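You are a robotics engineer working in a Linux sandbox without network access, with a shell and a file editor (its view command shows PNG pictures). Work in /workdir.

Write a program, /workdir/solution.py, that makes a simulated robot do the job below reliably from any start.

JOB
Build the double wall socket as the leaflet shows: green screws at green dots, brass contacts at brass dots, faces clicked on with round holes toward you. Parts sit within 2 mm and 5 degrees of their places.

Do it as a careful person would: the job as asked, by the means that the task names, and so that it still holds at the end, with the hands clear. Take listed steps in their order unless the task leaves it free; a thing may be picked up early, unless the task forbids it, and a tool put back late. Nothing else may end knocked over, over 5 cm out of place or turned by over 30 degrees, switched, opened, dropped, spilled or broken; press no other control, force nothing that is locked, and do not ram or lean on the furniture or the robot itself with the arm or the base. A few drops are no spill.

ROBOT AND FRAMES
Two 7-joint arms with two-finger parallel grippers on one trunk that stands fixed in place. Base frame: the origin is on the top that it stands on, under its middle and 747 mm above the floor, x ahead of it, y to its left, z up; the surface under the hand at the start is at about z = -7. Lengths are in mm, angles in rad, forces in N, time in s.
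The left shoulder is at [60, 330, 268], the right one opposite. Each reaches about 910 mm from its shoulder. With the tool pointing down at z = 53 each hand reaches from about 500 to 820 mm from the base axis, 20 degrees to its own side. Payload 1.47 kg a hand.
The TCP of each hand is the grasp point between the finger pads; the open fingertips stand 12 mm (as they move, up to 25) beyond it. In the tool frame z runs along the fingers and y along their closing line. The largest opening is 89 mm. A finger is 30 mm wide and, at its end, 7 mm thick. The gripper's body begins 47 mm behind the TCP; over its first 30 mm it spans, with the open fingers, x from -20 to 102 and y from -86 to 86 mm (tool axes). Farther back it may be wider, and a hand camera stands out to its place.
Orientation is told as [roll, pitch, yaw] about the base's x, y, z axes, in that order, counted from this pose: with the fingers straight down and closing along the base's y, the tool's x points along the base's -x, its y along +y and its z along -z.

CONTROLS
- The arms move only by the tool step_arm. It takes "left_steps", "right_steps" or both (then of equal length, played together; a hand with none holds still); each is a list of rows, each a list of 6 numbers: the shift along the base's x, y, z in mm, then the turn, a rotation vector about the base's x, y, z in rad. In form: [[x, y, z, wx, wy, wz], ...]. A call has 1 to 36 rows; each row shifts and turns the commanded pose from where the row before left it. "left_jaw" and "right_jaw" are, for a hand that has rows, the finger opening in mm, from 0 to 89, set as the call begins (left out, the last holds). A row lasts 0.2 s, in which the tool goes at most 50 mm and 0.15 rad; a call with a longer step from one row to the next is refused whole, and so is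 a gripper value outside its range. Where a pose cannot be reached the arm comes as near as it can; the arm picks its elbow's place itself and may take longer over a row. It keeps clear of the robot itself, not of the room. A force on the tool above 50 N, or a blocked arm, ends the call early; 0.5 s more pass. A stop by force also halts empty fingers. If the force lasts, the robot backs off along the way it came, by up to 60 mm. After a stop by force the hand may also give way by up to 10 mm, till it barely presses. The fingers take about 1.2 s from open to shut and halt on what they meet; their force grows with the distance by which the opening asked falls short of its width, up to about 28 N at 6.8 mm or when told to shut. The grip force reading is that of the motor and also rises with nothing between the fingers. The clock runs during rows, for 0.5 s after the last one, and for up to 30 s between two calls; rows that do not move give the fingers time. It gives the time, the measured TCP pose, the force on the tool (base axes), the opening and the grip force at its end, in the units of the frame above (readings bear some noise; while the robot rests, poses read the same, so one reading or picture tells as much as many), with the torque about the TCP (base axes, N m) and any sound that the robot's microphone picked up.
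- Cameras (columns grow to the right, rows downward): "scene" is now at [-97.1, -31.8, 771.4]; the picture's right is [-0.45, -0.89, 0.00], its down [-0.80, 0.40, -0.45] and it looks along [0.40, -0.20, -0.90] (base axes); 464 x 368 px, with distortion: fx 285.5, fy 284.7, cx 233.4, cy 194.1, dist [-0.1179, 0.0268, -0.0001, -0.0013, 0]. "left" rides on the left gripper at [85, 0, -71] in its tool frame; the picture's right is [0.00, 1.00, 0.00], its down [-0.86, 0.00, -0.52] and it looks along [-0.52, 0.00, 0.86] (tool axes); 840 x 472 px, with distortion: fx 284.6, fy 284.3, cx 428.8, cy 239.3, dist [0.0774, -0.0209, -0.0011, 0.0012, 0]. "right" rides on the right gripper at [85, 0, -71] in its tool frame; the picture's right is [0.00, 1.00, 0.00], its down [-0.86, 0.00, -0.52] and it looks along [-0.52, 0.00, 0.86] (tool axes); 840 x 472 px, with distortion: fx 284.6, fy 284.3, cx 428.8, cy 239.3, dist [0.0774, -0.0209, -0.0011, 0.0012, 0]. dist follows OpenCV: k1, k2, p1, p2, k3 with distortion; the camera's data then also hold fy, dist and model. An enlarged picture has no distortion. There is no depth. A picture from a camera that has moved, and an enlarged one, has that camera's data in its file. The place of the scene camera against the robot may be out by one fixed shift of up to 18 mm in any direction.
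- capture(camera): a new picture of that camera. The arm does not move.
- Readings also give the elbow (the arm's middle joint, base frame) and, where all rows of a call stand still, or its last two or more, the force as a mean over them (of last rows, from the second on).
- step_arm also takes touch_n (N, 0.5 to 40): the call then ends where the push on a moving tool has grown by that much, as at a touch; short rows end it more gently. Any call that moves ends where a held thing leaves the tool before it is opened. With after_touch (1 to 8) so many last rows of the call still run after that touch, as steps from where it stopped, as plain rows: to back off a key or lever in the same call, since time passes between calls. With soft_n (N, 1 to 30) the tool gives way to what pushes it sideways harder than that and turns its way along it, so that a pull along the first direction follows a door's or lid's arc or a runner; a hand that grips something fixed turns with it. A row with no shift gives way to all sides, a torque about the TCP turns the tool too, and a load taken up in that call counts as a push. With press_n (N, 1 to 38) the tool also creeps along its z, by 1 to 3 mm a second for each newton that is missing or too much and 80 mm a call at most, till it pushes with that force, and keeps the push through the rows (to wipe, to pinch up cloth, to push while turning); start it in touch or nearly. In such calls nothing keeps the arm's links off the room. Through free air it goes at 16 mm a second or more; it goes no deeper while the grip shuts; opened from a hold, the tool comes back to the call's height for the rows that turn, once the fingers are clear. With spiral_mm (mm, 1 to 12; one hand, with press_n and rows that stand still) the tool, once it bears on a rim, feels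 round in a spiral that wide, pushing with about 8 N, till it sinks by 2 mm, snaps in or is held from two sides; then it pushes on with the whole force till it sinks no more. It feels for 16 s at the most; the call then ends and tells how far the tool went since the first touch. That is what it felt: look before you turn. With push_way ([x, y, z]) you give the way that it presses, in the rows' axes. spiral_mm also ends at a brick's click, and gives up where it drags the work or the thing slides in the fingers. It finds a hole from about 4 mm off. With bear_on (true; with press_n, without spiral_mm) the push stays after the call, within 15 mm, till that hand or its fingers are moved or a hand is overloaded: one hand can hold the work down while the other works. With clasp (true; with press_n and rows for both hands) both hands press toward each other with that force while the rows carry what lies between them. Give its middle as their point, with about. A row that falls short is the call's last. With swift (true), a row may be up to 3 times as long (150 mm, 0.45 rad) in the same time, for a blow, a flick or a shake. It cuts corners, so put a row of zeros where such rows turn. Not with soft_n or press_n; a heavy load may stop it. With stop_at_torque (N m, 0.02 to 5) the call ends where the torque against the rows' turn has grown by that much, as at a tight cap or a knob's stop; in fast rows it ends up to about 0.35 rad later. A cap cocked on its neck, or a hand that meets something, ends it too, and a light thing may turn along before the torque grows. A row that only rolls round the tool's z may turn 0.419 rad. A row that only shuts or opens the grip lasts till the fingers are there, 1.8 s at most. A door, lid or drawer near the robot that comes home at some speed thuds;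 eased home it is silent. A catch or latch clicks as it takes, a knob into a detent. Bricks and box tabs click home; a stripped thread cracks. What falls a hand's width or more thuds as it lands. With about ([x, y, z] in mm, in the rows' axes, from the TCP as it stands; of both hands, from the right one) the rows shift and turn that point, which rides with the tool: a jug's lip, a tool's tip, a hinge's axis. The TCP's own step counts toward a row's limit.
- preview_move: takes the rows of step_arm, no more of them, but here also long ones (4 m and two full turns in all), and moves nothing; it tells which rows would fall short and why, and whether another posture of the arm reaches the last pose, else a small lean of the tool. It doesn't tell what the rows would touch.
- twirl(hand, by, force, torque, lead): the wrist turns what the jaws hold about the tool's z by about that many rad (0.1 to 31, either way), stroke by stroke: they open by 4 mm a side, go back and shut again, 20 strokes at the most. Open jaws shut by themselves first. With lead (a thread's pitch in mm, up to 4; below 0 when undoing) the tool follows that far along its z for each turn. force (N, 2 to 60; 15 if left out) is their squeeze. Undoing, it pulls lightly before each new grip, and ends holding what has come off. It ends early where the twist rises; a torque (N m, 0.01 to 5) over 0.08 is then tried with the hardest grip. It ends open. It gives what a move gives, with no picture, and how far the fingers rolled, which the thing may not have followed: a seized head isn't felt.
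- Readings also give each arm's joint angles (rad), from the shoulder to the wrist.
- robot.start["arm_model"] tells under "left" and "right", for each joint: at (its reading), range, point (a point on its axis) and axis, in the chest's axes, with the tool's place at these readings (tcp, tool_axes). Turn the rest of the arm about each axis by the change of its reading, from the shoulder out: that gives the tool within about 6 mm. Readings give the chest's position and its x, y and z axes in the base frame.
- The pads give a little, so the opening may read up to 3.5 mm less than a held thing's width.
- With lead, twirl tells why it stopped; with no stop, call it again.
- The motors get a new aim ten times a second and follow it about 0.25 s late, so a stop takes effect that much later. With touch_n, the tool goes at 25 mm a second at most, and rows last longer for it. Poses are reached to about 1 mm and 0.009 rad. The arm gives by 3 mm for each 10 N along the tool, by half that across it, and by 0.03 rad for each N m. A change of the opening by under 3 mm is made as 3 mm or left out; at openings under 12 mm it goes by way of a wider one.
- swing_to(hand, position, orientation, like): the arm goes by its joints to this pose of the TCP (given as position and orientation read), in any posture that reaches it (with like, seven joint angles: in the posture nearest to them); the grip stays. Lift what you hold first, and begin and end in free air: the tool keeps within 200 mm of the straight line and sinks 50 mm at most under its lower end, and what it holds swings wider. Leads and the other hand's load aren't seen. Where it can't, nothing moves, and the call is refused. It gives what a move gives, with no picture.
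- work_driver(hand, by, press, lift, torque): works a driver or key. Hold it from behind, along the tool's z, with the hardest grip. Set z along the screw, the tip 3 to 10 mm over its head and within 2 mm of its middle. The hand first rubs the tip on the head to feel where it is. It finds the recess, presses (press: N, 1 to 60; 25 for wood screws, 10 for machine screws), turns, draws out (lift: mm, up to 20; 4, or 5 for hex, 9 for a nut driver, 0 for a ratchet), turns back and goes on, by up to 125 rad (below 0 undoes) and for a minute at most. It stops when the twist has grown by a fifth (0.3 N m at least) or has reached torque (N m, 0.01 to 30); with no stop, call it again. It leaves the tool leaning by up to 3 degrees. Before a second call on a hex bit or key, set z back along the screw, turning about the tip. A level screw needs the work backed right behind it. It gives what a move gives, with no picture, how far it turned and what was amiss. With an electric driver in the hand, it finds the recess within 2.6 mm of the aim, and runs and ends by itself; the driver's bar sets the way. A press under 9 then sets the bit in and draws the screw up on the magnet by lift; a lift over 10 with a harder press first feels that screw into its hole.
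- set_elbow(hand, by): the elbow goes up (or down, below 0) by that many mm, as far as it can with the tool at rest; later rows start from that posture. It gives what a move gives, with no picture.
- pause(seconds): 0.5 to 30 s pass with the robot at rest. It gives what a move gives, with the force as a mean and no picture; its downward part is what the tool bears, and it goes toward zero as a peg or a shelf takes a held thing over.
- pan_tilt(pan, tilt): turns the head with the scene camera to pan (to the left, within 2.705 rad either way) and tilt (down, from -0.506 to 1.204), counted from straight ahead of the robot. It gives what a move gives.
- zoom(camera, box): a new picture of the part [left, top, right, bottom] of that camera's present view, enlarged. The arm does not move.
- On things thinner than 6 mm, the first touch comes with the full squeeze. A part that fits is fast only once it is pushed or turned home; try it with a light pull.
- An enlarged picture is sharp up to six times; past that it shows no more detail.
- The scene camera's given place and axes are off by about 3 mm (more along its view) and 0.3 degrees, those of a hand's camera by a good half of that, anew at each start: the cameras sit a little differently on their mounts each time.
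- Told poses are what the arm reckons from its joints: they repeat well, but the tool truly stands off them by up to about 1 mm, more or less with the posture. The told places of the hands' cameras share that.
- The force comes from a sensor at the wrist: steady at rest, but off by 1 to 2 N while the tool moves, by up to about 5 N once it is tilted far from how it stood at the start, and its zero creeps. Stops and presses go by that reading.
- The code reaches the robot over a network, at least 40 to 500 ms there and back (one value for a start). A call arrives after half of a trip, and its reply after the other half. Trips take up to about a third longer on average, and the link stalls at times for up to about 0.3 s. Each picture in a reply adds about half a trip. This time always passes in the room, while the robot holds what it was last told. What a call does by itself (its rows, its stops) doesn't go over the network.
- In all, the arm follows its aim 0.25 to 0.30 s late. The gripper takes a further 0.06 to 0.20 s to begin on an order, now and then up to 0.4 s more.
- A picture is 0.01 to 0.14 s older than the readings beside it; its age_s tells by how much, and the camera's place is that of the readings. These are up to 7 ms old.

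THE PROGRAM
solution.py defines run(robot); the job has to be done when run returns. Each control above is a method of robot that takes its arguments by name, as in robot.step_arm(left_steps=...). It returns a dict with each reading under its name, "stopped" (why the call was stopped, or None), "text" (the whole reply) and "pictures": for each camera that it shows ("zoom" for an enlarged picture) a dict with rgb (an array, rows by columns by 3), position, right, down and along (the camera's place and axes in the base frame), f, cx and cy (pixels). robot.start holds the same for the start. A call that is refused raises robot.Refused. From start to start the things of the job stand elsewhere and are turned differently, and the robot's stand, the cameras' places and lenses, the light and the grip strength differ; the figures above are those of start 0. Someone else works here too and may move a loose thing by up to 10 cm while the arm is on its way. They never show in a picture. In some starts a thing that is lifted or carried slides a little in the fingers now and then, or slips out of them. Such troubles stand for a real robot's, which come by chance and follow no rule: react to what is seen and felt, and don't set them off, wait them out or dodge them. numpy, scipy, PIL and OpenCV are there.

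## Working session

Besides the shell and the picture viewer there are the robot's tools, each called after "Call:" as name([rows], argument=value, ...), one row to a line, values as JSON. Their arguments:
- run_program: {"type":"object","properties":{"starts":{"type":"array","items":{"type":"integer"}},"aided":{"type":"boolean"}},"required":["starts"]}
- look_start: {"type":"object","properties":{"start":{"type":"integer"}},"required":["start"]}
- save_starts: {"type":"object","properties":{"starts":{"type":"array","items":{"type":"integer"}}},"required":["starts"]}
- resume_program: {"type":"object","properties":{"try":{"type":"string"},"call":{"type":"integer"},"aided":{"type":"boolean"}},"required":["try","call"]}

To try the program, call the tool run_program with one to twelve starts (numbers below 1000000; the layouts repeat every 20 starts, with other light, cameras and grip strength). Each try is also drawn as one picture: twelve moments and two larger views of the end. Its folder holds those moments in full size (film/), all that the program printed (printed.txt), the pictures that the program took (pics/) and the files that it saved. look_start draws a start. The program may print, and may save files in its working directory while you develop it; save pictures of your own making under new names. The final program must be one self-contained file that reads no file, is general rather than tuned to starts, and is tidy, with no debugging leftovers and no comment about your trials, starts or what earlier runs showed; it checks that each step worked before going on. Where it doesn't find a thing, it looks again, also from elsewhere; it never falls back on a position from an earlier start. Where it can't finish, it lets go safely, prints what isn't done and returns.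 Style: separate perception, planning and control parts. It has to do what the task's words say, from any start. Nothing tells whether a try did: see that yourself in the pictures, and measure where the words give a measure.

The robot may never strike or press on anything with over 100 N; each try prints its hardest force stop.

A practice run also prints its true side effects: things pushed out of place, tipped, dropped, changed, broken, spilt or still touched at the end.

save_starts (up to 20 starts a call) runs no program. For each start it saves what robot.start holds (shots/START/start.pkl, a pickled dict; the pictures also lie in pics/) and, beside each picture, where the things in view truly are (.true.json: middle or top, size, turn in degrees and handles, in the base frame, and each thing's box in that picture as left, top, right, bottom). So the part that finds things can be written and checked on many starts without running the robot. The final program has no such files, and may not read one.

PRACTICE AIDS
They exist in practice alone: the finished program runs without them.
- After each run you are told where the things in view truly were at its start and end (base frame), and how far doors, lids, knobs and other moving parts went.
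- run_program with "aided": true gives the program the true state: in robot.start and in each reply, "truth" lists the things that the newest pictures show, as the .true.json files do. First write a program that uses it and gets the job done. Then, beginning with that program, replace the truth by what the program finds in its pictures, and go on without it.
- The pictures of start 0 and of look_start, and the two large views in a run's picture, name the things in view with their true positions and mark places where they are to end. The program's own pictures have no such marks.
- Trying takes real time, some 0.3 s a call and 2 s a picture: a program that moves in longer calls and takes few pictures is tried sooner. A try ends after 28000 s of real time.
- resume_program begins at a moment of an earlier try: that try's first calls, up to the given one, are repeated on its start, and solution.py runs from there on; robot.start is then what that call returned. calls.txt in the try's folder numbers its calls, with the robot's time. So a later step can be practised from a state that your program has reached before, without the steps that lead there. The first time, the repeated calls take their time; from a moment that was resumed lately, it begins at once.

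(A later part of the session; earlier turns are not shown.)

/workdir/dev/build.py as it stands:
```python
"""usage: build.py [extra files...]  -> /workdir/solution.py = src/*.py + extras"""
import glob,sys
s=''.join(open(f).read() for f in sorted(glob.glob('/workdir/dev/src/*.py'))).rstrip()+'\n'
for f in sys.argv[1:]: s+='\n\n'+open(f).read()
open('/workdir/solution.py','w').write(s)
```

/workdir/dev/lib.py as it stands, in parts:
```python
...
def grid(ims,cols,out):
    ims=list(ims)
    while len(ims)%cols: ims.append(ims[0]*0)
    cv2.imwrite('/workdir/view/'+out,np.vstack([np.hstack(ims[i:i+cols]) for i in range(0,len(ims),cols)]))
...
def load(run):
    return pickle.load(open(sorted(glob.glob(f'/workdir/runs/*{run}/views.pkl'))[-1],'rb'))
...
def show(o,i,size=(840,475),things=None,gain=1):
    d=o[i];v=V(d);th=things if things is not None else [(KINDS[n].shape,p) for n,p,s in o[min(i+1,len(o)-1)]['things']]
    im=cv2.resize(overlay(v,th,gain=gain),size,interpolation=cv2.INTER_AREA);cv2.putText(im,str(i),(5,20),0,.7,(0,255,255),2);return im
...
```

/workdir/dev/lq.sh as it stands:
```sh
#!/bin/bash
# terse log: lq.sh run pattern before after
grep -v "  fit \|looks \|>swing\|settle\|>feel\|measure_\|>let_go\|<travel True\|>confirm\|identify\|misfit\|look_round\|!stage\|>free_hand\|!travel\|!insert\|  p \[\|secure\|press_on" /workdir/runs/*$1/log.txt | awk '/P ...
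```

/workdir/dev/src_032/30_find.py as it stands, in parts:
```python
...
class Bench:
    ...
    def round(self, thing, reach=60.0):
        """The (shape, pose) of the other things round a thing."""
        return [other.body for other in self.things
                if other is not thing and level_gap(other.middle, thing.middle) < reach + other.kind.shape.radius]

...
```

```bash
cd /workdir/dev; grep -n "^ 25[0-9]" /workdir/runs/032_start104/log.txt | cut -c1-200 | grep -v "  fit"; cat > t.py <<'EOF'
from lib import *
o=load('032_start104')
j=next(i for i in range(81,len(o)) if o[i]['hand']=='left')
o2=load('032_start100')
grid([show(o,78,(640,360)),show(o,79,(640,360)),show(o,j,(640,360),things=[]),show(o2,99,(640,360))],2,'a.png');print(j,o[j]['opening'])
EOF
python3 t.py;  grep -n "^ 28[4-9]\|^ 29[0-1]" /workdir/runs/032_start100/log.txt | cut -c1-220
```

```text
686: 250  460.2 v79     >measure_grip . bracket@[368.2, 345.59, 57.64, 90.07, 0.12, -59.26] [-6.14, 0.02, 8.32, -24.73, 0.0, -90.0]
689: 250  460.2 v79     <measure_grip [-7.69, 0.18, 11.09, -24.8, 0.03, -90.06] 
690: 250  460.2 v79     >feel . . .
691: 251  466.3 v79     <feel None tool [374.5, 348.6, 17.7, 0.11, 65.2, 30.83] off [0.01 0.1  0.  ] F [ 0.2 -0.4  1. ] o 67.2
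692: 251  466.3 v79     >let_go
693: 255  471.7 v79      !let_go the left arm falls short of a pose
694: 255  471.7 v79     !lay_down the left arm falls short of a pose
695: 255  471.7 v79    !stage the left arm falls short of a pose
696: 255  471.7 v79   >free_hand
697: 259  476.6 v79   >stage . [344.15, 166.47, 1.14, 0.02, -0.03, -14.24]
698: 259  476.6 v79    >take right bracket@[368.52, 345.27, 6.07, 89.99, 0.09, -59.22] tool[352.34, 326.3, 15.3, 0.09, 0.0, 30.78] w8.2 o15.2 c2.71 ->[363.1, 332.18, -1.71, 55.27, -7.53, -153.18]
699: 259  476.6 v79     >travel [120.07, 709.72, 370.0, 180.0, 0.0, 90.0]
147 90.0
754: 284  555.6 v98   >insert brass contact(0, 31.4, 5.4)
755: 284  555.6 v98    >travel [279.44, -152.85, 81.52, -179.91, 0.04, 169.52] (56, 3) .
756: 286  560.4 v98     >swing [279.39, -152.81, 81.55, -179.88, 0.03, 169.53] [ 0.7 -0.4  0.   2.9 -0.   0.6 -2.3]
757: 287  561.9 v98     <swing None tool [279.1, -152.2, 81.8, -0.17, -0.4, -10.71] off [0. 0. 0.] F [ 0.3  0.1 -0.1] o 4.0
758: 287  561.9 v98    <travel True 
759: 288  561.9 v99    >measure_grip . brass contact@[279.31, -152.35, 45.88, -0.17, -0.4, -10.71] [0.02, 0.0, 35.92, -180.0, 0.0, -180.0]
760: 288  561.9 v99       fit brass contact fit[278.98, -152.54, 45.88, -0.17, -0.4, -10.45] s0.61 n190 d [-0.3 -0.2 -0.  -0.   0.   0.3]
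761: 288  561.9 v99       fit brass contact fit[278.66, -152.49, 46.18, -0.18, -0.11, -10.45] s0.61 n191 d [-0.6 -0.3  0.3 -0.   0.3  0.3]
762: 288  561.9 v99    <measure_grip [0.3, -0.25, 35.92, 180.0, -0.0, 179.73] 
763: 288  561.9 v99    >measure_work .
764: 288  561.9 v99       fit jig fit[275.14, -182.87, 6.16, 0.02, -0.03, -10.44] s0.59 n778 d [ 1.6  0.8  0.6  0.  -0.   0.2]
765: 288  561.9 v99       fit bracket fit[280.27, -157.19, 6.23, 0.02, -0.12, -10.28] s0.62 n121 d [ 0.3 -0.1  0.  -0.   0.  -0. ]
766: 288  561.9 v99       fit back fit[280.39, -157.86, 7.73, 0.04, -0.0, -10.41] s0.58 n471 d [ 0.4 -0.1  0.  -0.  -0.  -0.1]
767: 288  561.9 v99       fit back fit[270.3, -209.0, 7.7, -0.0, -0.05, -10.12] s0.56 n673 d [ 0.5 -0.2  0.  -0.  -0.  -0.1]
768: 288  561.9 v99       fit bracket fit[270.27, -208.92, 6.22, -0.02, -0.11, -10.29] s0.60 n219 d [ 0.5 -0.2  0.   0.  -0.   0. ]
769: 288  561.9 v99    <measure_work None jig [275.14, -182.87, 6.16, 0.02, -0.03, -10.44] brac[0.39, 0.19] brac[-0.06, -0.5] back[0.63, -0.45] back[-0.02, -0.57]
770: 288  561.9 v99    >settle [281.69, -152.36, 77.8, 179.98, 0.04, 169.32]
771: 289  564.7 v99    <settle None tool [282.0, -152.8, 77.4, -0.11, 0.11, -10.2] off [ 0.15 -0.2  -0.2 ] F [0.5 0.2 0. ] o 4.0
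772: 289  564.7 v99    >feel . .
773: 290  571.5 v99     STOP stopped in row 28 (right hand): the force on the tool passed its limit at 50 N (the readings are from after the stop); the commanded pose is now the measured one
774: 290  571.5 v99     !feel stopped in row 28 (right hand): the force on the tool passed its limit at 50 N (the readings are from after the stop); the commanded pose is now the measured one
775: 290  571.5 v99    !insert stopped in row 28 (right hand): the force on the tool passed its limit at 50 N (the readings are from after the stop); the commanded pose is now the measured one
776: 290  571.5 v99   >free_hand
```

View /workdir/view/a.png

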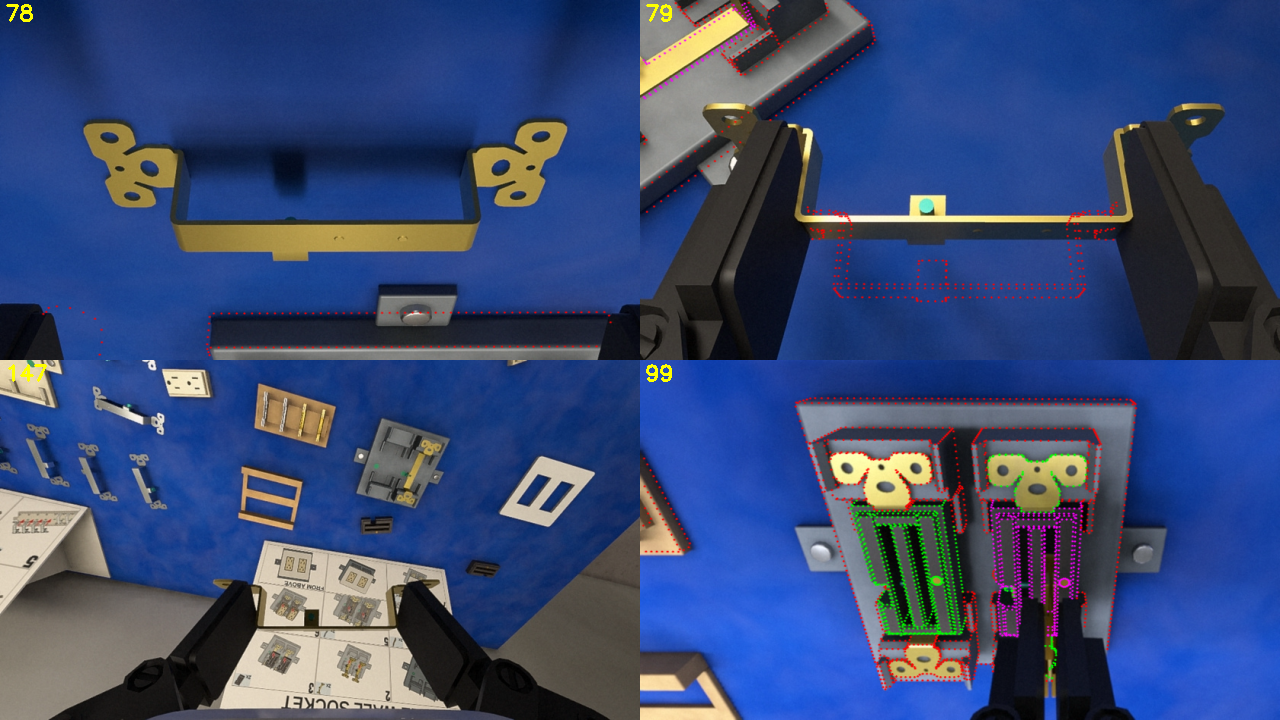

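```bash
cd /workdir/dev; cat > x_probe.py <<'EOF'
def run(robot):
    h='right';z=robot.start[h+'_position'][2];print(robot.start[h+'_position'])
    def go(dz,n=1,**k):
        r=robot.step_arm(**{h+'_steps':[[0,0,dz,0,0,0]]*n},**k);print(r[h+'_position'],r[h+'_orientation'],r[h+'_ft_force'],r[h+'_moment'],r[h+'_opening'],r['stopped'] and r['stopped'][:90],r.get('heard'),r[h+'_joint angles']);return r
    go(-1,20,touch_n=3)
    for _ in range(22):
        r=go(-.5)
        if r['stopped'] or abs(r[h+'_ft_force'][2])>8: break
EOF
python3 build.py x_probe.py; for r in 103 116 114 108; do echo == $r; W=250 ./lq.sh 032_start$r "no way\|falls short" 5 0 8 | grep -v "!take\|!lay_down\|<travel\|<swing"; done 2>&1 | head -90
```

```text
== 103
 129 212.8 v50 PREVIEW right hand would fall short: row 8, 9, 10, 11, 12 (row 8: the arm would meet the other arm; short by 10.0 mm and 0.0 rad; no clear posture reaches the last pose from here; it does with the tool turned by [0.22, 0.02, 0.0] rad a
 136 212.8 v50 APPROACH 15 [ 0.9 -0.3 -0.3 2.4 -0.1 1.0 1.0]
 140 220.2 v50 PREVIEW right hand would fall short: row 13, 14, 15, 16, 17 (row 13: the arm would meet the other arm; short by 7.0 mm and 0.0 rad; no clear posture reaches the last pose from here; it does with the tool turned by [0.22, 0.02, 0.0] rad
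--
 205 378.2 v58 PREVIEW right hand would fall short: row 15, 18 (row 15: the arm would meet the other arm; short by 5.0 mm and 0.02 rad; no clear posture reaches the last pose from here; it does with the tool turned by [0.27, 0.1, -0.02] rad about the
 212 378.2 v58 APPROACH 16 [ 0.9 -0.3 -0.2 2.4 -0.1 1.0 1.2]
 216 389.7 v58 PREVIEW right hand would fall short: row 18 (row 18: the arm would meet the other arm; short by 25.0 mm and 0.0 rad; no clear posture reaches the last pose from here; it does with the tool turned by [0.27, 0.1, -0.02] rad about the bas
--
 224 406.6 v59 <confirm None back@[168.0, 342.8, -8.1, -0.0, -0.0, -105.2] table -8.7
 226 414.3 v59 <feel None tool [185.0, 338.5, 20.8, 0.2, 44.9, -15.0] off [-0.5 0.4 -0.4 ] F [0.2 0.4 0.7] o 73.1
 228 418.0 v59 >lay_down .
 228 418.0 v59 >travel [237.4, 213.5, 72.3, -180.0, -44.9, -168.4] (140, 3) .
 232 427.9 v60 <feel None tool [237.4, 214.3, 21.1, 0.4, 44.9, 11.5] off [-0.3 0.4 0. ] F [-0.7 -0.1 1.4] o 63.2
 236 433.7 v60 !let_go the right arm falls short of a pose
--
 241 440.7 v60 >travel [219.6, 210.1, 72.0, 180.0, 0.3, -78.6]
 241 440.7 v60 APPROACH 13 [ 0.9 -0.3 -0.3 2.4 -0.1 1.0 2.2]
 241 440.7 v60 APPROACH 17 [ 0.6 -0.7 -0.5 2.6 -0.3 1.1 2.4]
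 241 440.7 v60 APPROACH 13 [ 0.9 -0.3 -0.3 2.4 -0.1 1.0 2.2]
== 116
 120 209.7 v36 PREVIEW right hand would fall short: row 10, 11, 12, 13, 14 (row 10: the arm would meet the other arm; short by 18.0 mm and 0.05 rad; no clear posture reaches the last pose from here; it does with the tool turned by [0.17, 0.29, 0.0] r
 127 209.7 v36 APPROACH 15 [ 0.9 -0.3 -0.3 2.4 -0.1 1.0 1.6]
 131 217.2 v36 PREVIEW right hand would fall short: row 13, 14, 15, 16, 17 (row 13: the arm would meet the other arm; short by 10.0 mm and 0.0 rad; no clear posture reaches the last pose from here; it does with the tool turned by [0.17, 0.29, 0.0] ra
--
 163 295.4 v39 PREVIEW right hand would fall short: row 27, 28, 29, 30 (row 27: the arm would meet the other arm; short by 22.0 mm and 0.07 rad; no clear posture reaches the last pose from here; it does with the tool turned by [0.17, 0.29, 0.0] rad a
 165 295.4 v39 APPROACH 15 [ 0.9 -0.3 -0.3 2.4 -0.1 1.0 1.6]
 169 304.5 v39 PREVIEW right hand would fall short: row 13, 14, 15, 16, 17 (row 13: the arm would meet the other arm; short by 10.0 mm and 0.0 rad; no clear posture reaches the last pose from here; it does with the tool turned by [0.17, 0.29, 0.0] ra
--
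 172 308.0 v39 >travel [221.8, 323.8, 71.0, 179.9, -0.0, 143.6]
 172 308.0 v39 APPROACH 15 [ 0.9 -0.4 -0.3 2.4 -0.1 1.0 -0.8]
 176 315.8 v39 PREVIEW right hand would fall short: row 13, 14, 15, 16, 17 (row 13: the arm would meet the other arm; short by 10.0 mm and 0.07 rad; no clear posture reaches the last pose from here; it does with the tool turned by [0.17, 0.29, 0.0] r
== 114
 183 348.6 v50 >travel [296.6, -98.6, 79.0, -179.8, -0.0, -10.2] (56, 3) .
 188 364.6 v51 <feel None tool [297.3, -99.4, 46.9, -0.1, -0.1, 169.7] off [ 0.0 -0.2 0. ] F [0.3 1.3 1. ] o 4.1
 191 367.8 v52 >install tinned contact(0, 20.6, 5.4)
 191 367.8 v52 >take left tinned contact@[234.5, -286.0, -3.1, 0.0, 0.0, 169.9] tool[234.5, -285.9, 34.9, -0.0, -0.0, -10.0] w4 o16 c0.9 ->[304.2, -58.1, 8.6, -0.0, -0.0, -9.8]
 192 369.7 v52 >travel [234.5, -285.9, 86.9, -179.9, 0.0, 169.9]
 195 376.9 v52 REFUSED swing_to it found no way there; nothing moved
--
 209 405.1 v56 >take left tinned contact@[229.3, -315.4, -2.8, 0.0, 0.0, 170.0] tool[229.3, -315.4, 35.2, -0.0, -0.0, -9.9] w4 o16 c3.6 ->[295.8, -109.4, 8.6, 0.0, -0.0, -10.4]
 210 407.0 v56 >travel [229.3, -315.3, 87.2, -179.9, 0.0, 170.0]
 210 407.0 v56 APPROACH 15 [ 0.9 -0.4 -0.3 2.4 -0.1 1.0 -1.4]
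 213 412.3 v56 PREVIEW left hand would fall short: row 14, 15, 16, 17 (row 14: the arm would meet the other arm; short by 37.0 mm and 0.07 rad; no clear posture reaches the last pose from here; it does with the tool turned by [-0.22, 0.02, 0.0] rad a
== 108
 320 545.8 v81 >lay_down .
 320 545.8 v81 >travel [248.4, 184.3, 75.5, -180.0, -35.0, -142.0] (20, 3) .
 320 545.8 v81 APPROACH 12 [ 0.9 -0.3 -0.3 2.4 -0.1 1.0 -2.0]
 327 564.1 v82 <feel None tool [248.6, 184.4, 23.0, 0.2, 35.2, 37.8] off [ 0.1 -0.1 -0. ] F [-0.1 0.4 0.3] o 34.0
 331 569.3 v82 !let_go the right arm falls short of a pose
```

Call:
resume_program(try="032_start100", call=289)

```text
start 100: the program ran to its end; ended at 592 s after 20 calls; force stops 0; side effects: ws back1 is still touched; ws brass2 is still touched; picture: runs/033_start100/film.png
truly, at the start (base frame, mm): socket bracket middle [331.0, -28.0, 5.0], turned -36.0 degrees; socket back middle [435.0, 137.0, 3.0], turned -6.0 degrees; brass contact middle [217.0, -330.0, 10.0], turned -10.0 degrees; tinned contact middle [206.0, -389.0, 10.0], turned -10.0 degrees; socket bracket middle [264.0, 107.0, 5.0], turned -176.0 degrees; socket back middle [112.0, -144.0, 3.0], turned 61.0 degrees; brass contact middle [211.0, -359.0, 10.0], turned -10.0 degrees; tinned contact middle [200.0, -418.0, 10.0], turned -10.0 degrees; wall plate middle [201.0, -551.0, 18.0], turned 47.0 degrees; socket face middle [158.0, -493.0, 4.0], turned 157.0 degrees; socket face middle [447.0, 12.0, 4.0], turned 109.0 degrees; zinc bracket middle [143.0, -639.0, 5.0], turned -79.0 degrees; zinc bracket middle [222.0, -627.0, 5.0], turned 87.0 degrees; leaflet middle [588.0, -275.0, 128.0], turned -101.0 degrees; bare zinc bracket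 middle [305.0, -819.0, 5.0], turned -7.0 degrees; zinc bracket middle [329.0, -742.0, 5.0], turned 178.0 degrees
truly, at the end (base frame, mm): 
[-0.03, 0.03, -0.02] 4.0 None None [0.698, -0.262, -0.028, 2.897, -0.016, 0.51, -2.279]
[282.1, -152.9, 55.7] [-0.002, 0.002, -0.178] [0.3, 0.1, -0.1] [-0.02, 0.03, -0.02] 4.0 None None [0.698, -0.262, -0.028, 2.897, -0.016, 0.51, -2.279]
[282.2, -152.8, 54.7] [-0.002, 0.002, -0.178] [0.1, 0.2, -0.1] [-0.03, 0.0, -0.02] 4.0 None None [0.698, -0.257, -0.028, 2.897, -0.016, 0.504, -2.279]
[282.1, -152.8, 54.8] [-0.002, 0.002, -0.178] [0.2, 0.3, 0.0] [-0.04, 0.02, -0.02] 4.0 None None [0.698, -0.258, -0.028, 2.897, -0.016, 0.504, -2.279]
[282.3, -152.9, 53.4] [-0.002, 0.002, -0.178] [0.3, 0.1, -0.2] [-0.01, 0.03, -0.02] 4.0 None None [0.698, -0.253, -0.028, 2.897, -0.014, 0.499, -2.279]
[282.2, -152.9, 53.5] [-0.002, 0.002, -0.178] [0.1, 0.2, -0.2] [-0.03, 0.0, -0.02] 4.0 None None [0.698, -0.253, -0.028, 2.897, -0.014, 0.499, -2.279]
[282.2, -152.9, 53.5] [-0.002, 0.002, -0.178] [0.2, 0.4, 0.1] [-0.06, 0.02, -0.02] 4.0 None None [0.698, -0.253, -0.028, 2.897, -0.014, 0.499, -2.279]
[282.3, -152.9, 52.6] [-0.002, 0.002, -0.178] [0.2, 0.4, -0.4] [-0.07, 0.02, -0.01] 4.0 None None [0.698, -0.248, -0.028, 2.899, -0.014, 0.494, -2.279]
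[282.3, -152.9, 52.7] [-0.002, 0.002, -0.178] [0.0, -0.2, -0.3] [0.03, -0.02, -0.02] 4.0 None None [0.698, -0.248, -0.028, 2.899, -0.014, 0.494, -2.279]
[282.1, -152.6, 51.5] [-0.002, 0.002, -0.178] [0.1, 0.4, -0.2] [-0.07, 0.0, -0.02] 4.0 None None [0.698, -0.244, -0.028, 2.899, -0.014, 0.489, -2.279]
[282.1, -152.6, 51.5] [-0.002, 0.002, -0.178] [0.1, 0.2, -0.2] [-0.03, 0.01, -0.02] 4.0 None None [0.698, -0.244, -0.028, 2.899, -0.014, 0.489, -2.279]
[281.9, -152.7, 50.4] [-0.002, 0.002, -0.178] [0.2, 0.1, -0.2] [-0.02, 0.01, -0.02] 4.0 None None [0.698, -0.239, -0.028, 2.899, -0.014, 0.485, -2.279]
[281.9, -152.7, 50.4] [-0.002, 0.002, -0.178] [0.1, 0.3, 0.0] [-0.04, 0.01, -0.02] 4.0 None None [0.698, -0.239, -0.028, 2.899, -0.014, 0.485, -2.279]
[282.3, -152.5, 50.0] [-0.002, 0.002, -0.178] [0.5, -0.6, 2.3] [-0.05, -0.03, -0.03] 4.0 None None [0.698, -0.237, -0.028, 2.901, -0.016, 0.48, -2.279]
[282.2, -152.5, 50.1] [-0.002, 0.002, -0.178] [0.1, 0.2, 0.9] [-0.03, -0.01, -0.02] 4.0 None None [0.698, -0.237, -0.028, 2.901, -0.014, 0.482, -2.279]
[282.1, -152.7, 49.9] [0.0, 0.0, -0.178] [-1.0, 0.9, 5.4] [0.0, 0.0, -0.02] 4.0 None None [0.698, -0.239, -0.028, 2.902, -0.014, 0.476, -2.279]
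[282.4, -152.6, 49.9] [0.002, 0.003, -0.178] [-2.5, 1.0, 8.6] [0.01, 0.0, -0.01] 4.0 None None [0.7, -0.237, -0.033, 2.901, -0.007, 0.48, -2.288]
```

```bash
cd /workdir/dev; cat zst.py; python3 zst.py 032 029 | cut -c1-200
```

```text
import re,glob,sys,numpy as np
for f in sorted(glob.glob('/workdir/runs/*/log.txt')):
    r=f.split('/')[-2]
    if not any(r.startswith(a) for a in sys.argv[1:]): continue
    jz=None;g=None;ctx=None;out=[];hand=''
    for l in open(f):
        m=re.search(r'>take (\w)',l)
        if m: hand=m.group(1);ctx=None
        m=re.search(r'<measure_work None jig \[([^\]]*)\]',l)
        if m: jz=float(m.group(1).split(',')[2])
        m=re.search(r'<measure_grip \[([^\]]*)\]',l)
        if m: g=float(m.group(1).split(',')[2])
        m=re.search(r'>insert ([a-z ]+)\(([^)]*)\)',l)
        if m: ctx=('i',m.group(1),float(m.group(2).split(',')[2]))
        m=re.search(r'>press_on ([a-z ]+)@',l)
        if m: ctx=('p',m.group(1),0)
        if '>lay_down' in l: ctx=None
        m=re.search(r'<feel (\w+) tool \[([^\]]*)\]',l)
        if m and ctx:
            z=float(m.group(2).split(',')[2])
            if ctx[0]=='i': out.append(f"{hand}:{ctx[1][:4]}{z-g-jz-ctx[2]:.1f}{'*' if m.group(1)=='True' else ''}")
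            elif ctx[1]=='face': out.append(f"P{z-25.27-jz-33.11:.1f}")
            elif ctx[1]=='wall plate': out.append(f"PP{z-24.57-jz-31.5:.1f}")
    print(r,' '.join(out))
029_start80 r:brac0.7 l:brac0.9 l:back0.8 l:back0.8 r:bras2.3
029_start81 r:brac0.6 r:brac0.8 r:back14.6 l:back14.4 l:bras2.4 l:bras2.5 l:tinn7.3 r:tinn7.9 r:face1.6 P2.9 r:face0.8 P2.5 r:wall6.7 PP1.9
029_start82 l:brac1.0 r:brac0.3 r:back0.7 r:back0.9 l:bras2.0 l:bras2.5 l:tinn7.7 r:tinn7.4 r:face1.2 P2.7 r:face1.1 P2.3 r:wall7.6 PP1.6
029_start83 r:brac0.5 l:brac1.0 l:back15.1 r:back0.6 l:bras2.2 l:bras2.5 l:tinn7.6 l:tinn7.4 r:face1.5 P2.7
029_start88 r:brac0.1
029_start92 l:brac0.8 l:brac0.2 l:back1.1 l:back1.1 l:bras2.5 l:bras1.9 l:tinn7.3 l:tinn7.6 l:face1.1 P2.6 l:face1.2 P2.8 l:wall7.7 PP2.0
029_start93 r:brac0.8 r:brac0.6 r:back0.9 r:back0.3 r:bras2.4 r:bras2.3 l:tinn7.4 r:tinn7.8 r:face1.3 P2.9 r:face5.5 P2.8 r:wall6.8 PP1.9
029_start94 r:brac0.8 r:brac0.4 r:back5.4 r:back0.7 r:back0.4 l:bras2.5 l:bras2.5 l:tinn7.8 l:tinn7.4 l:face1.3 P2.6
029_start96 r:brac0.4 r:brac1.2 r:back1.0 r:back1.1 r:bras2.3 l:bras2.6 l:tinn7.9 l:tinn8.0 r:face2.0 P3.0
029_start97 r:brac0.9 r:brac0.7 r:back15.1 l:back1.0 l:bras2.1 l:bras2.5 l:tinn7.5 l:tinn8.0 r:face1.4 P2.8 r:face1.5 P2.8 r:wall6.9 PP1.7
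032_start100 l:brac0.5 l:brac0.3 l:back0.8 l:back1.3 l:bras2.4 l:bras2.0 r:tinn8.0 l:tinn8.0 l:face1.3 P2.8 l:face1.3 P3.0 r:wall7.3 PP2.0
032_start103 r:brac1.2 r:brac0.7 r:back0.4 l:back1.0 l:bras2.8 l:bras2.6 l:tinn8.8 l:tinn8.9 l:face5.6 P3.1 l:face6.1 l:face1.4 P3.0 r:wall7.1 PP2.1
032_start104 r:brac0.7
032_start105 l:brac0.8 r:brac1.1 r:back1.0 r:back0.9 r:bras2.1 r:bras2.2 l:tinn8.7 l:tinn8.8 l:face1.7 P2.8 l:face1.7 P2.9 r:wall6.1 PP1.7
032_start106 r:brac1.4 r:brac1.0 r:back0.6 r:back0.5 l:bras2.5 l:bras2.5 l:tinn7.4 l:tinn8.7 r:face1.4 P2.4 r:face1.4 P2.2 r:wall6.8 PP1.7
032_start107 r:brac1.2 r:brac0.4 r:back0.7 r:back0.6 l:bras2.3 l:bras2.0 l:tinn8.6 l:tinn8.8 l:face1.5 P2.3 l:face1.4 P2.4 r:wall5.8 PP0.9
032_start108 r:brac0.5 r:brac0.4 l:back0.6 l:back1.1 l:bras2.7 l:bras2.7 l:tinn8.6 l:tinn8.7 r:face1.1 P2.1 r:face1.2 P2.6 r:wall6.3 PP1.8
032_start109 r:brac0.2 r:brac0.6 r:back0.6 r:back0.6 r:bras1.8 r:bras2.3 r:tinn7.6 l:tinn8.7 l:face1.4 P2.8 r:face1.8 P2.7 r:wall6.8 PP1.8
032_start114 r:brac0.5 r:brac0.8 r:back0.4 l:back0.7 l:bras2.0 l:bras2.7 l:tinn9.1 r:tinn8.6 r:face1.5 P2.6 l:face1.6 P2.5 l:wall7.0 PP2.1
032_start116 r:brac1.1 r:brac0.5 l:back0.9 r:back14.9 r:bras2.4 l:bras2.1 l:tinn8.9 l:tinn8.7 l:face1.5 P2.5 l:face1.4 P2.7 r:wall6.6 PP1.8
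```

Call:
save_starts(starts=[100,103,104,105,106,107,108,109,114,116,80,81,82,83,92,93,94,96,97])

```text
shots/100: start.pkl, pics/000_scene.true.json, pics/000_right.true.json, pics/000_left.true.json
shots/103: start.pkl, pics/000_scene.true.json, pics/000_right.true.json, pics/000_left.true.json
shots/104: start.pkl, pics/000_scene.true.json, pics/000_right.true.json, pics/000_left.true.json
shots/105: start.pkl, pics/000_scene.true.json, pics/000_right.true.json, pics/000_left.true.json
shots/106: start.pkl, pics/000_scene.true.json, pics/000_right.true.json, pics/000_left.true.json
shots/107: start.pkl, pics/000_scene.true.json, pics/000_right.true.json, pics/000_left.true.json
shots/108: start.pkl, pics/000_scene.true.json, pics/000_right.true.json, pics/000_left.true.json
shots/109: start.pkl, pics/000_scene.true.json, pics/000_right.true.json, pics/000_left.true.json
shots/114: start.pkl, pics/000_scene.true.json, pics/000_right.true.json, pics/000_left.true.json
shots/116: start.pkl, pics/000_scene.true.json, pics/000_right.true.json, pics/000_left.true.json
shots/80: start.pkl, pics/000_scene.true.json, pics/000_right.true.json, pics/000_left.true.json
shots/81: start.pkl, pics/000_scene.true.json, pics/000_right.true.json, pics/000_left.true.json
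shots/82: start.pkl, pics/000_scene.true.json, pics/000_right.true.json, pics/000_left.true.json
shots/83: start.pkl, pics/000_scene.true.json, pics/000_right.true.json, pics/000_left.true.json
shots/92: start.pkl, pics/000_scene.true.json, pics/000_right.true.json, pics/000_left.true.json
shots/93: start.pkl, pics/000_scene.true.json, pics/000_right.true.json, pics/000_left.true.json
shots/94: start.pkl, pics/000_scene.true.json, pics/000_right.true.json, pics/000_left.true.json
shots/96: start.pkl, pics/000_scene.true.json, pics/000_right.true.json, pics/000_left.true.json
shots/97: start.pkl, pics/000_scene.true.json, pics/000_right.true.json, pics/000_left.true.json
```

```bash
cd /workdir/dev; cat src/20_fit.py; python3 -c "
import json,glob
f=glob.glob('/workdir/shots/100/**/*scene*.true.json',recursive=True);print(f);d=json.load(open(f[0]));print(str(d)[:900])"
```

```text
# ======================================================================================================================
# Perception
# ======================================================================================================================

class View:
    """An undistorted picture with the pose of its camera and the (shape, pose) bodies that screen part of it."""

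    def __init__(self, picture, camera, screens=()):
        self.rgb = np.asarray(picture["rgb"], np.float32)
        self.camera, self.screens = camera, screens
        self.focal = picture["f"]
        self.centre = np.array([picture["cx"], picture["cy"]])

    def project(self, points):
        local = apply(inverse(self.camera), points)
        return self.focal * local[..., :2] / np.maximum(local[..., 2:], 1.0) + self.centre

    def contains(self, pixels, margin=3):
        return ((pixels >= margin) & (pixels < np.array(self.rgb.shape[1::-1]) - 1 - margin)).all(-1)

    def on_level(self, pixels, height):
        """Where the rays through these pixels meet a level plane."""
        pixels = np.asarray(pixels, float)
        rays = np.insert((pixels - self.centre) / self.focal, 2, 1.0, axis=-1) @ self.camera[:3, :3].T
        return origin(self.camera) + rays * (height - self.camera[2, 3]) / np.minimum(rays[..., 2:], -1e-3)

    def sees(self, points, bodies=()):
        """For each point, whether it is in the picture and behind neither the screens nor these further bodies."""
        seen = self.contains(self.project(points))
        for shape, place in [*self.screens, *bodies]:
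            if seen.any():
                local = inverse(place)
                seen[seen] = ~shape.hides(apply(local, origin(self.camera)), apply(local, points[seen]))
        return seen

    def tone(self, name, points):
        """For a table (rows, columns) of points, how much each looks like a colour class; zero outside the picture."""
        pixels = self.project(points)
        return look_up(self.tones[name], pixels) * self.contains(pixels, 0)

    @cached_property
    def tones(self):
        return tones(self)

    @cached_property
    def smooth(self):
        return cv2.GaussianBlur(self.rgb, (0, 0), 0.8)

    @cached_property
    def slopes(self):
        return [cv2.Sobel(self.smooth, -1, *order, scale=1 / 8) for order in ((1, 0), (0, 1))]

    @cached_property
    def grain(self):
        return float(np.median(np.linalg.norm(self.slopes[0][::3, ::3], axis=-1))) + 0.1


def camera_pose(picture):
    return frame_of(picture["position"], [picture["right"], picture["down"], picture["along"]])


def zoom_box(lens, points):
    """A box of the raw picture, in its proportions, round points given in the camera's frame."""
    size = np.array(lens["rgb"].shape[1::-1])
    rays = np.clip(points[:, :2] / np.maximum(points[:, 2:], 1.0), -1.5, 1.5)
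    square = np.minimum((rays ** 2).sum(1, keepdims=True), 2.5)
    pixels = lens["f"] * rays * (1 + lens["dist"][0] * square + lens["dist"][1] * square ** 2) + [lens["cx"], lens["cy"]]
    half = size / 2 * np.clip(((np.ptp(pixels, axis=0) + 24) / size).max(), 1 / 6, 1)
    centre = np.clip((pixels.min(0) + pixels.max(0)) / 2, half, size - half)
    return [int(round(value)) for value in (*(centre - half), *(centre + half))]


def look_up(image, pixels):
    return cv2.remap(image, pixels.astype(np.float32), None, cv2.INTER_LINEAR, borderMode=cv2.BORDER_REPLICATE)


class EdgeScan:
    """The picture edges that lie across a shape's visible lines, and how the lines move with the shape's pose."""

    def __init__(self, view, shape, place, screens, reach, most):
        local, tangents = shape.edges
        points = apply(place, local)
        along = view.project(points + 0.01 * tangents @ place[:3, :3].T) - view.project(points)
        self.scale = view.focal / max(apply(inverse(view.camera) @ place, shape.middle)[2], 30.0)
        chosen = np.flatnonzero(np.linalg.norm(along, axis=1) > 0.003 * self.scale)
        chosen = chosen[view.sees(points[chosen], [*screens, (shape, place)])]
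        self.chosen = chosen = np.sort(np.random.default_rng(0).permutation(chosen)[:most])
        if not len(chosen):
            return
        self.pixels = view.project(points[chosen])
        along = unit(along[chosen])
        self.normals = along[:, ::-1] * [1, -1]
        nudges = np.diag([1e-2] * 3 + [1e-4] * 3)
        self.jacobian = np.stack([((view.project(apply(place @ pose(d[:3], d[3:]), local[chosen])) - self.pixels)
                                   * self.normals).sum(1) / d.sum() for d in nudges], axis=1)
        self.reach = int(np.clip(reach * self.scale, 6, 120))
        self.find_peaks(view, along)

    def find_peaks(self, view, along):
        """Tables (line point, offset) of the nearest edge's place and its distinctness from 0 to 1."""
        offsets = np.arange(-self.reach, self.reach + 1)
        grid = self.pixels[:, None] + offsets[:, None] * self.normals[:, None]
        dx, dy = [np.mean([look_up(slope, grid + side * along[:, None]) for side in (-1.5, 0, 1.5)], axis=0)
                  for slope in view.slopes]
        across, lengthwise = [np.linalg.norm(dx * way[:, :1, None] + dy * way[:, 1:, None], axis=-1)
                              for way in (self.normals, along)]
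        before, after = np.roll(across, 1, 1), np.roll(across, -1, 1)
        clear = np.maximum(across - 1.2 * lengthwise - 1.3 * view.grain, 0)
        weight = clear / (clear + view.grain + 0.012 * look_up(view.smooth, grid).mean(-1))
        peak = (across > before) & (across >= after) & (weight > 0.2)
        peak[:, [0, -1]] = False
        place = offsets + np.where(peak, 0.5 * (after - before) / np.maximum(2 * across - before - after, 1e-6), 1e3)
        index = np.arange(len(offsets))
        lower = np.maximum.accumulate(np.where(peak, index, -10000), axis=1)
        upper = np.minimum.accumulate(np.where(peak, index, 10000)[:, ::-1], axis=1)[:, ::-1]
        nearest = np.where(index - lower < upper - index, lower, upper).clip(0, index[-1])
        self.peak_place = np.take_along_axis(place, nearest, 1).astype(np.float32)
        self.peak_weight = np.take_along_axis(weight * peak, nearest, 1).astype(np.float32)

    def match(self, twists, width):
        """For each trial twist: where the line points ought to lie, and how much each one counts."""
        moved = (twists @ self.jacobian.T).astype(np.float32)
        cell = np.arange(len(self.chosen)), (moved + self.reach + 0.5).astype(int).clip(0, 2 * self.reach)
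        aim = self.peak_place[cell]
        miss = (aim - moved) / max(width * self.scale, 0.9)
        return aim, self.peak_weight[cell] * np.exp(-0.5 * np.minimum(miss * miss, 50))


@dataclass
class Guess:
    pose: np.ndarray
    spread: tuple  # the expected error along and about the axes
    depth: float = 0.0  # a further error along the line of sight
    axes: np.ndarray = field(default_factory=pose)


@dataclass
class Fit:
    pose: np.ndarray
    support: float  # the share of the visible lines that the picture confirms
    count: int  # the number of visible line points


def fit_pose(view, shape, guess, screens=(), trials=240):
    """Lays a shape's lines on the edges in a picture; screens are (shape, pose) bodies that may stand in the way.

    Many trial poses are drawn to the nearest edges and the best supported one is kept.
    """
    sight = np.r_[unit(origin(guess.pose) - origin(view.camera)), 0, 0, 0]
    errors = np.vstack([np.diag(guess.spread) @ np.kron(np.eye(2), guess.axes[:3, :3].T), guess.depth * sight])
    errors = errors @ np.kron(np.eye(2), guess.pose[:3, :3])
    size = np.linalg.norm([*np.multiply(guess.spread, np.repeat([1, shape.radius / 2], 3)), guess.depth / 6])
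    stiffness = 6.0 * np.linalg.inv(errors.T @ errors)
    random = np.random.default_rng(1)
    fit = Fit(guess.pose, 0.0, 0)
    for share, number, most in ((1.0, trials, 260), (0.3, trials // 3, 320), (0.0, 1, 900)):
        scan = EdgeScan(view, shape, fit.pose, screens, 2.2 * size * share + 1, most)
        if len(scan.chosen) < 12:
            return Fit(fit.pose, 0.0, 0)
        products = (scan.jacobian[:, :, None] * scan.jacobian[:, None]).reshape(-1, 36)
        home = twist_of(inverse(fit.pose) @ guess.pose)
        twists = random.normal(size=(number, 7)) @ errors * share
        twists[0] = 0
        for width in np.geomspace(np.clip(0.25 * size * share, 0.25, 1.2), 0.13, 8):
            aim, weight = scan.match(twists, width)
            normal = (weight @ products).reshape(-1, 6, 6) + stiffness
            twists = np.linalg.solve(normal, ((weight * aim) @ scan.jacobian + stiffness @ home)[..., None])[..., 0]
        supports = scan.match(twists, 0.2)[1].mean(1)
        best = np.argmax(supports - 0.0005 * ((twists - home) @ stiffness * (twists - home)).sum(1))
        fit = Fit(fit.pose @ pose(twists[best, :3], twists[best, 3:]), float(supports[best]), len(scan.chosen))
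    return fit


def fit_either(view, shape, likely, unlikely, screens=()):
    """The fit from the likely guess, unless the picture clearly speaks for the other one."""
    first, second = [fit_pose(view, shape, guess, screens) for guess in (likely, unlikely)]
    return second if second.support > first.support + 0.07 else first

['/workdir/shots/100/pics/000_scene.true.json']
{'time_s': 0.0, 'things': [{'name': 'socket bracket', 'centre': [331.0, -28.0, 5.0], 'size': [106.0, 33.0, 20.0], 'yaw': -36.0, 'tilt': 180, 'foot_top_z': [-5.0, 16.0], 'box': [168, 173, 187, 204]}, {'name': 'socket back', 'centre': [435.0, 137.0, 3.0], 'size': [63.0, 34.0, 16.0], 'yaw': -6.0, 'tilt': 0, 'foot_top_z': [-5.0, 11.0], 'box': [114, 171, 128, 192]}, {'name': 'brass contact', 'centre': [217.0, -330.0, 10.0], 'size': [48.0, 4.0, 18.0], 'yaw': -10.0, 'tilt': 0, 'foot_top_z': [1.0, 19.0], 'box': [277, 176, 283, 191]}, {'name': 'tinned contact', 'centre': [206.0, -389.0, 10.0], 'size': [48.0, 4.0, 18.0], 'yaw': -10.0, 'tilt': 0, 'foot_top_z': [1.0, 19.0], 'box': [295, 173, 301, 187]}, {'name': 'socket bracket', 'centre': [264.0, 107.0, 5.0], 'size': [106.0, 33.0, 20.0], 'yaw': -176.0, 'tilt': 180, 'foot_top_z': [-5.0, 16.0], 'box': [132, 205, 154, 240]}, {'name': 'socket back', 'c
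```

```bash
cd /workdir/dev; cat > zb.py <<'EOF'
import re,glob,sys,json,numpy as np
H={'socket bracket':20.4,'socket back':15.82,'socket face':18.46}
A=[]
for f in sorted(glob.glob('/workdir/runs/*/log.txt')):
    r=f.split('/')[-2]
    if not any(r.startswith(a) for a in sys.argv[1:]): continue
    try: T=json.load(open(f"/workdir/shots/{r.split('start')[1]}/pics/000_scene.true.json"))['things']
    except Exception: continue
    v=np.array([x for t in T if t['name'] in H for x in (t['foot_top_z'][0],t['centre'][2]-H[t['name']]/2,t['foot_top_z'][1]-H[t['name']])]);tz=(v.max()+v.min())/2
    out={'l':[],'r':[]};hand='l';cal=[]
    for l in open(f):
        m=re.search(r'>take (\w)',l)
        if m: hand=m.group(1)
        m=re.search(r'<measure_work None jig \[([^\]]*)\]',l)
        if m: out[hand].append(float(m.group(1).split(',')[2])-12-tz)
        m=re.search(r'<survey None table (\S+)',l)
        if m: cal.append(round(float(m.group(1))-tz,1))
    print(r,f'{tz:.1f} survey {cal[0]}',*[f'{h} {np.mean(x):.1f}±{np.std(x):.1f}' for h,x in out.items() if x]);A+=[np.mean(x) for x in out.values() if x]
print(np.mean(A),np.std(A))
EOF
python3 zb.py 029 032
```

```text
029_start80 -6.1 survey -1.4 l -1.7±0.1 r -1.9±0.0
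029_start81 -5.6 survey -0.7 l -1.2±0.1 r -1.3±0.1
029_start82 -9.8 survey -4.1 l -1.4±0.1 r -1.2±0.1
029_start83 -5.6 survey -2.9 l -1.4±0.1 r -1.6±0.1
029_start92 -5.1 survey -1.1 l -1.7±0.1
029_start93 -2.8 survey -1.0 l -1.3±0.1 r -2.0±0.1
029_start94 -3.6 survey -1.6 l -1.7±0.2 r -1.2±0.1
029_start96 -9.8 survey -2.0 l -1.5±0.0 r -1.5±0.3
029_start97 -8.1 survey -1.8 l -1.6±0.1 r -1.7±0.2
032_start100 -4.8 survey -1.9 l -1.4±0.1 r -1.2±0.2
032_start103 -7.1 survey -3.2 l -2.1±0.1 r -1.7±0.2
032_start104 -9.1 survey -1.4 r -1.8±0.1
032_start105 -0.8 survey -1.9 l -1.6±0.3 r -1.3±0.1
032_start106 -6.6 survey -1.7 l -1.4±0.1 r -1.6±0.1
032_start107 -2.6 survey -0.9 l -1.3±0.1 r -2.4±0.4
032_start108 -3.8 survey -2.8 l -2.0±0.2 r -2.8±0.2
032_start109 -3.1 survey -3.1 l -1.9±0.1 r -1.3±0.1
032_start114 -6.8 survey -1.5 l -2.0±0.1 r -1.5±0.1
032_start116 -6.6 survey -2.4 l -1.3±0.1 r -1.7±0.1
-1.6178561507936509 0.3449008509745467
```

```bash
cd /workdir/dev; cat > xb.py <<'EOF'
import re,glob,sys,json,numpy as np
A=[];C=[]
for f in sorted(glob.glob('/workdir/runs/*/log.txt')):
    r=f.split('/')[-2]
    if not any(r.startswith(a) for a in sys.argv[1:]): continue
    out={};hand='l';J=None
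    for l in open(f):
        m=re.search(r'>take (\w)',l)
        if m: hand=m.group(1)
        m=re.search(r'<calibrate None (.*)',l)
        if m: C.append(eval(m.group(1)))
        m=re.search(r'<measure_work None jig (\[[^\]]*\])',l)
        if m: J=np.array(eval(m.group(1)));continue
        m=re.search(r'>settle (\[[^\]]*\])',l)
        if m and J is not None:
            yaw=eval(m.group(1))[5];out.setdefault((hand,abs(yaw)<90),[]).append(J)
        J=None
    for h in 'lr':
        if (h,True) in out and (h,False) in out:
            a,b=np.mean(out[h,True],0),np.mean(out[h,False],0);d=(a-b)[:2]/2;y=np.radians(a[5])
            A.append([d@[np.cos(y),np.sin(y)],d@[np.sin(y),-np.cos(y)]])
print(len(A),np.mean(A,0),np.std(A,0));print(len(C),np.mean(C,0).round(2),np.std(C,0).round(2))
EOF
python3 xb.py 020 029 032
```

```text
38 [-0.09027582 -0.0259882 ] [0.25998752 0.2198503 ]
60 [-0.23 -0.87  1.68  0.03  0.02 -0.  ] [0.87 0.95 1.93 0.03 0.09 0.09]
```

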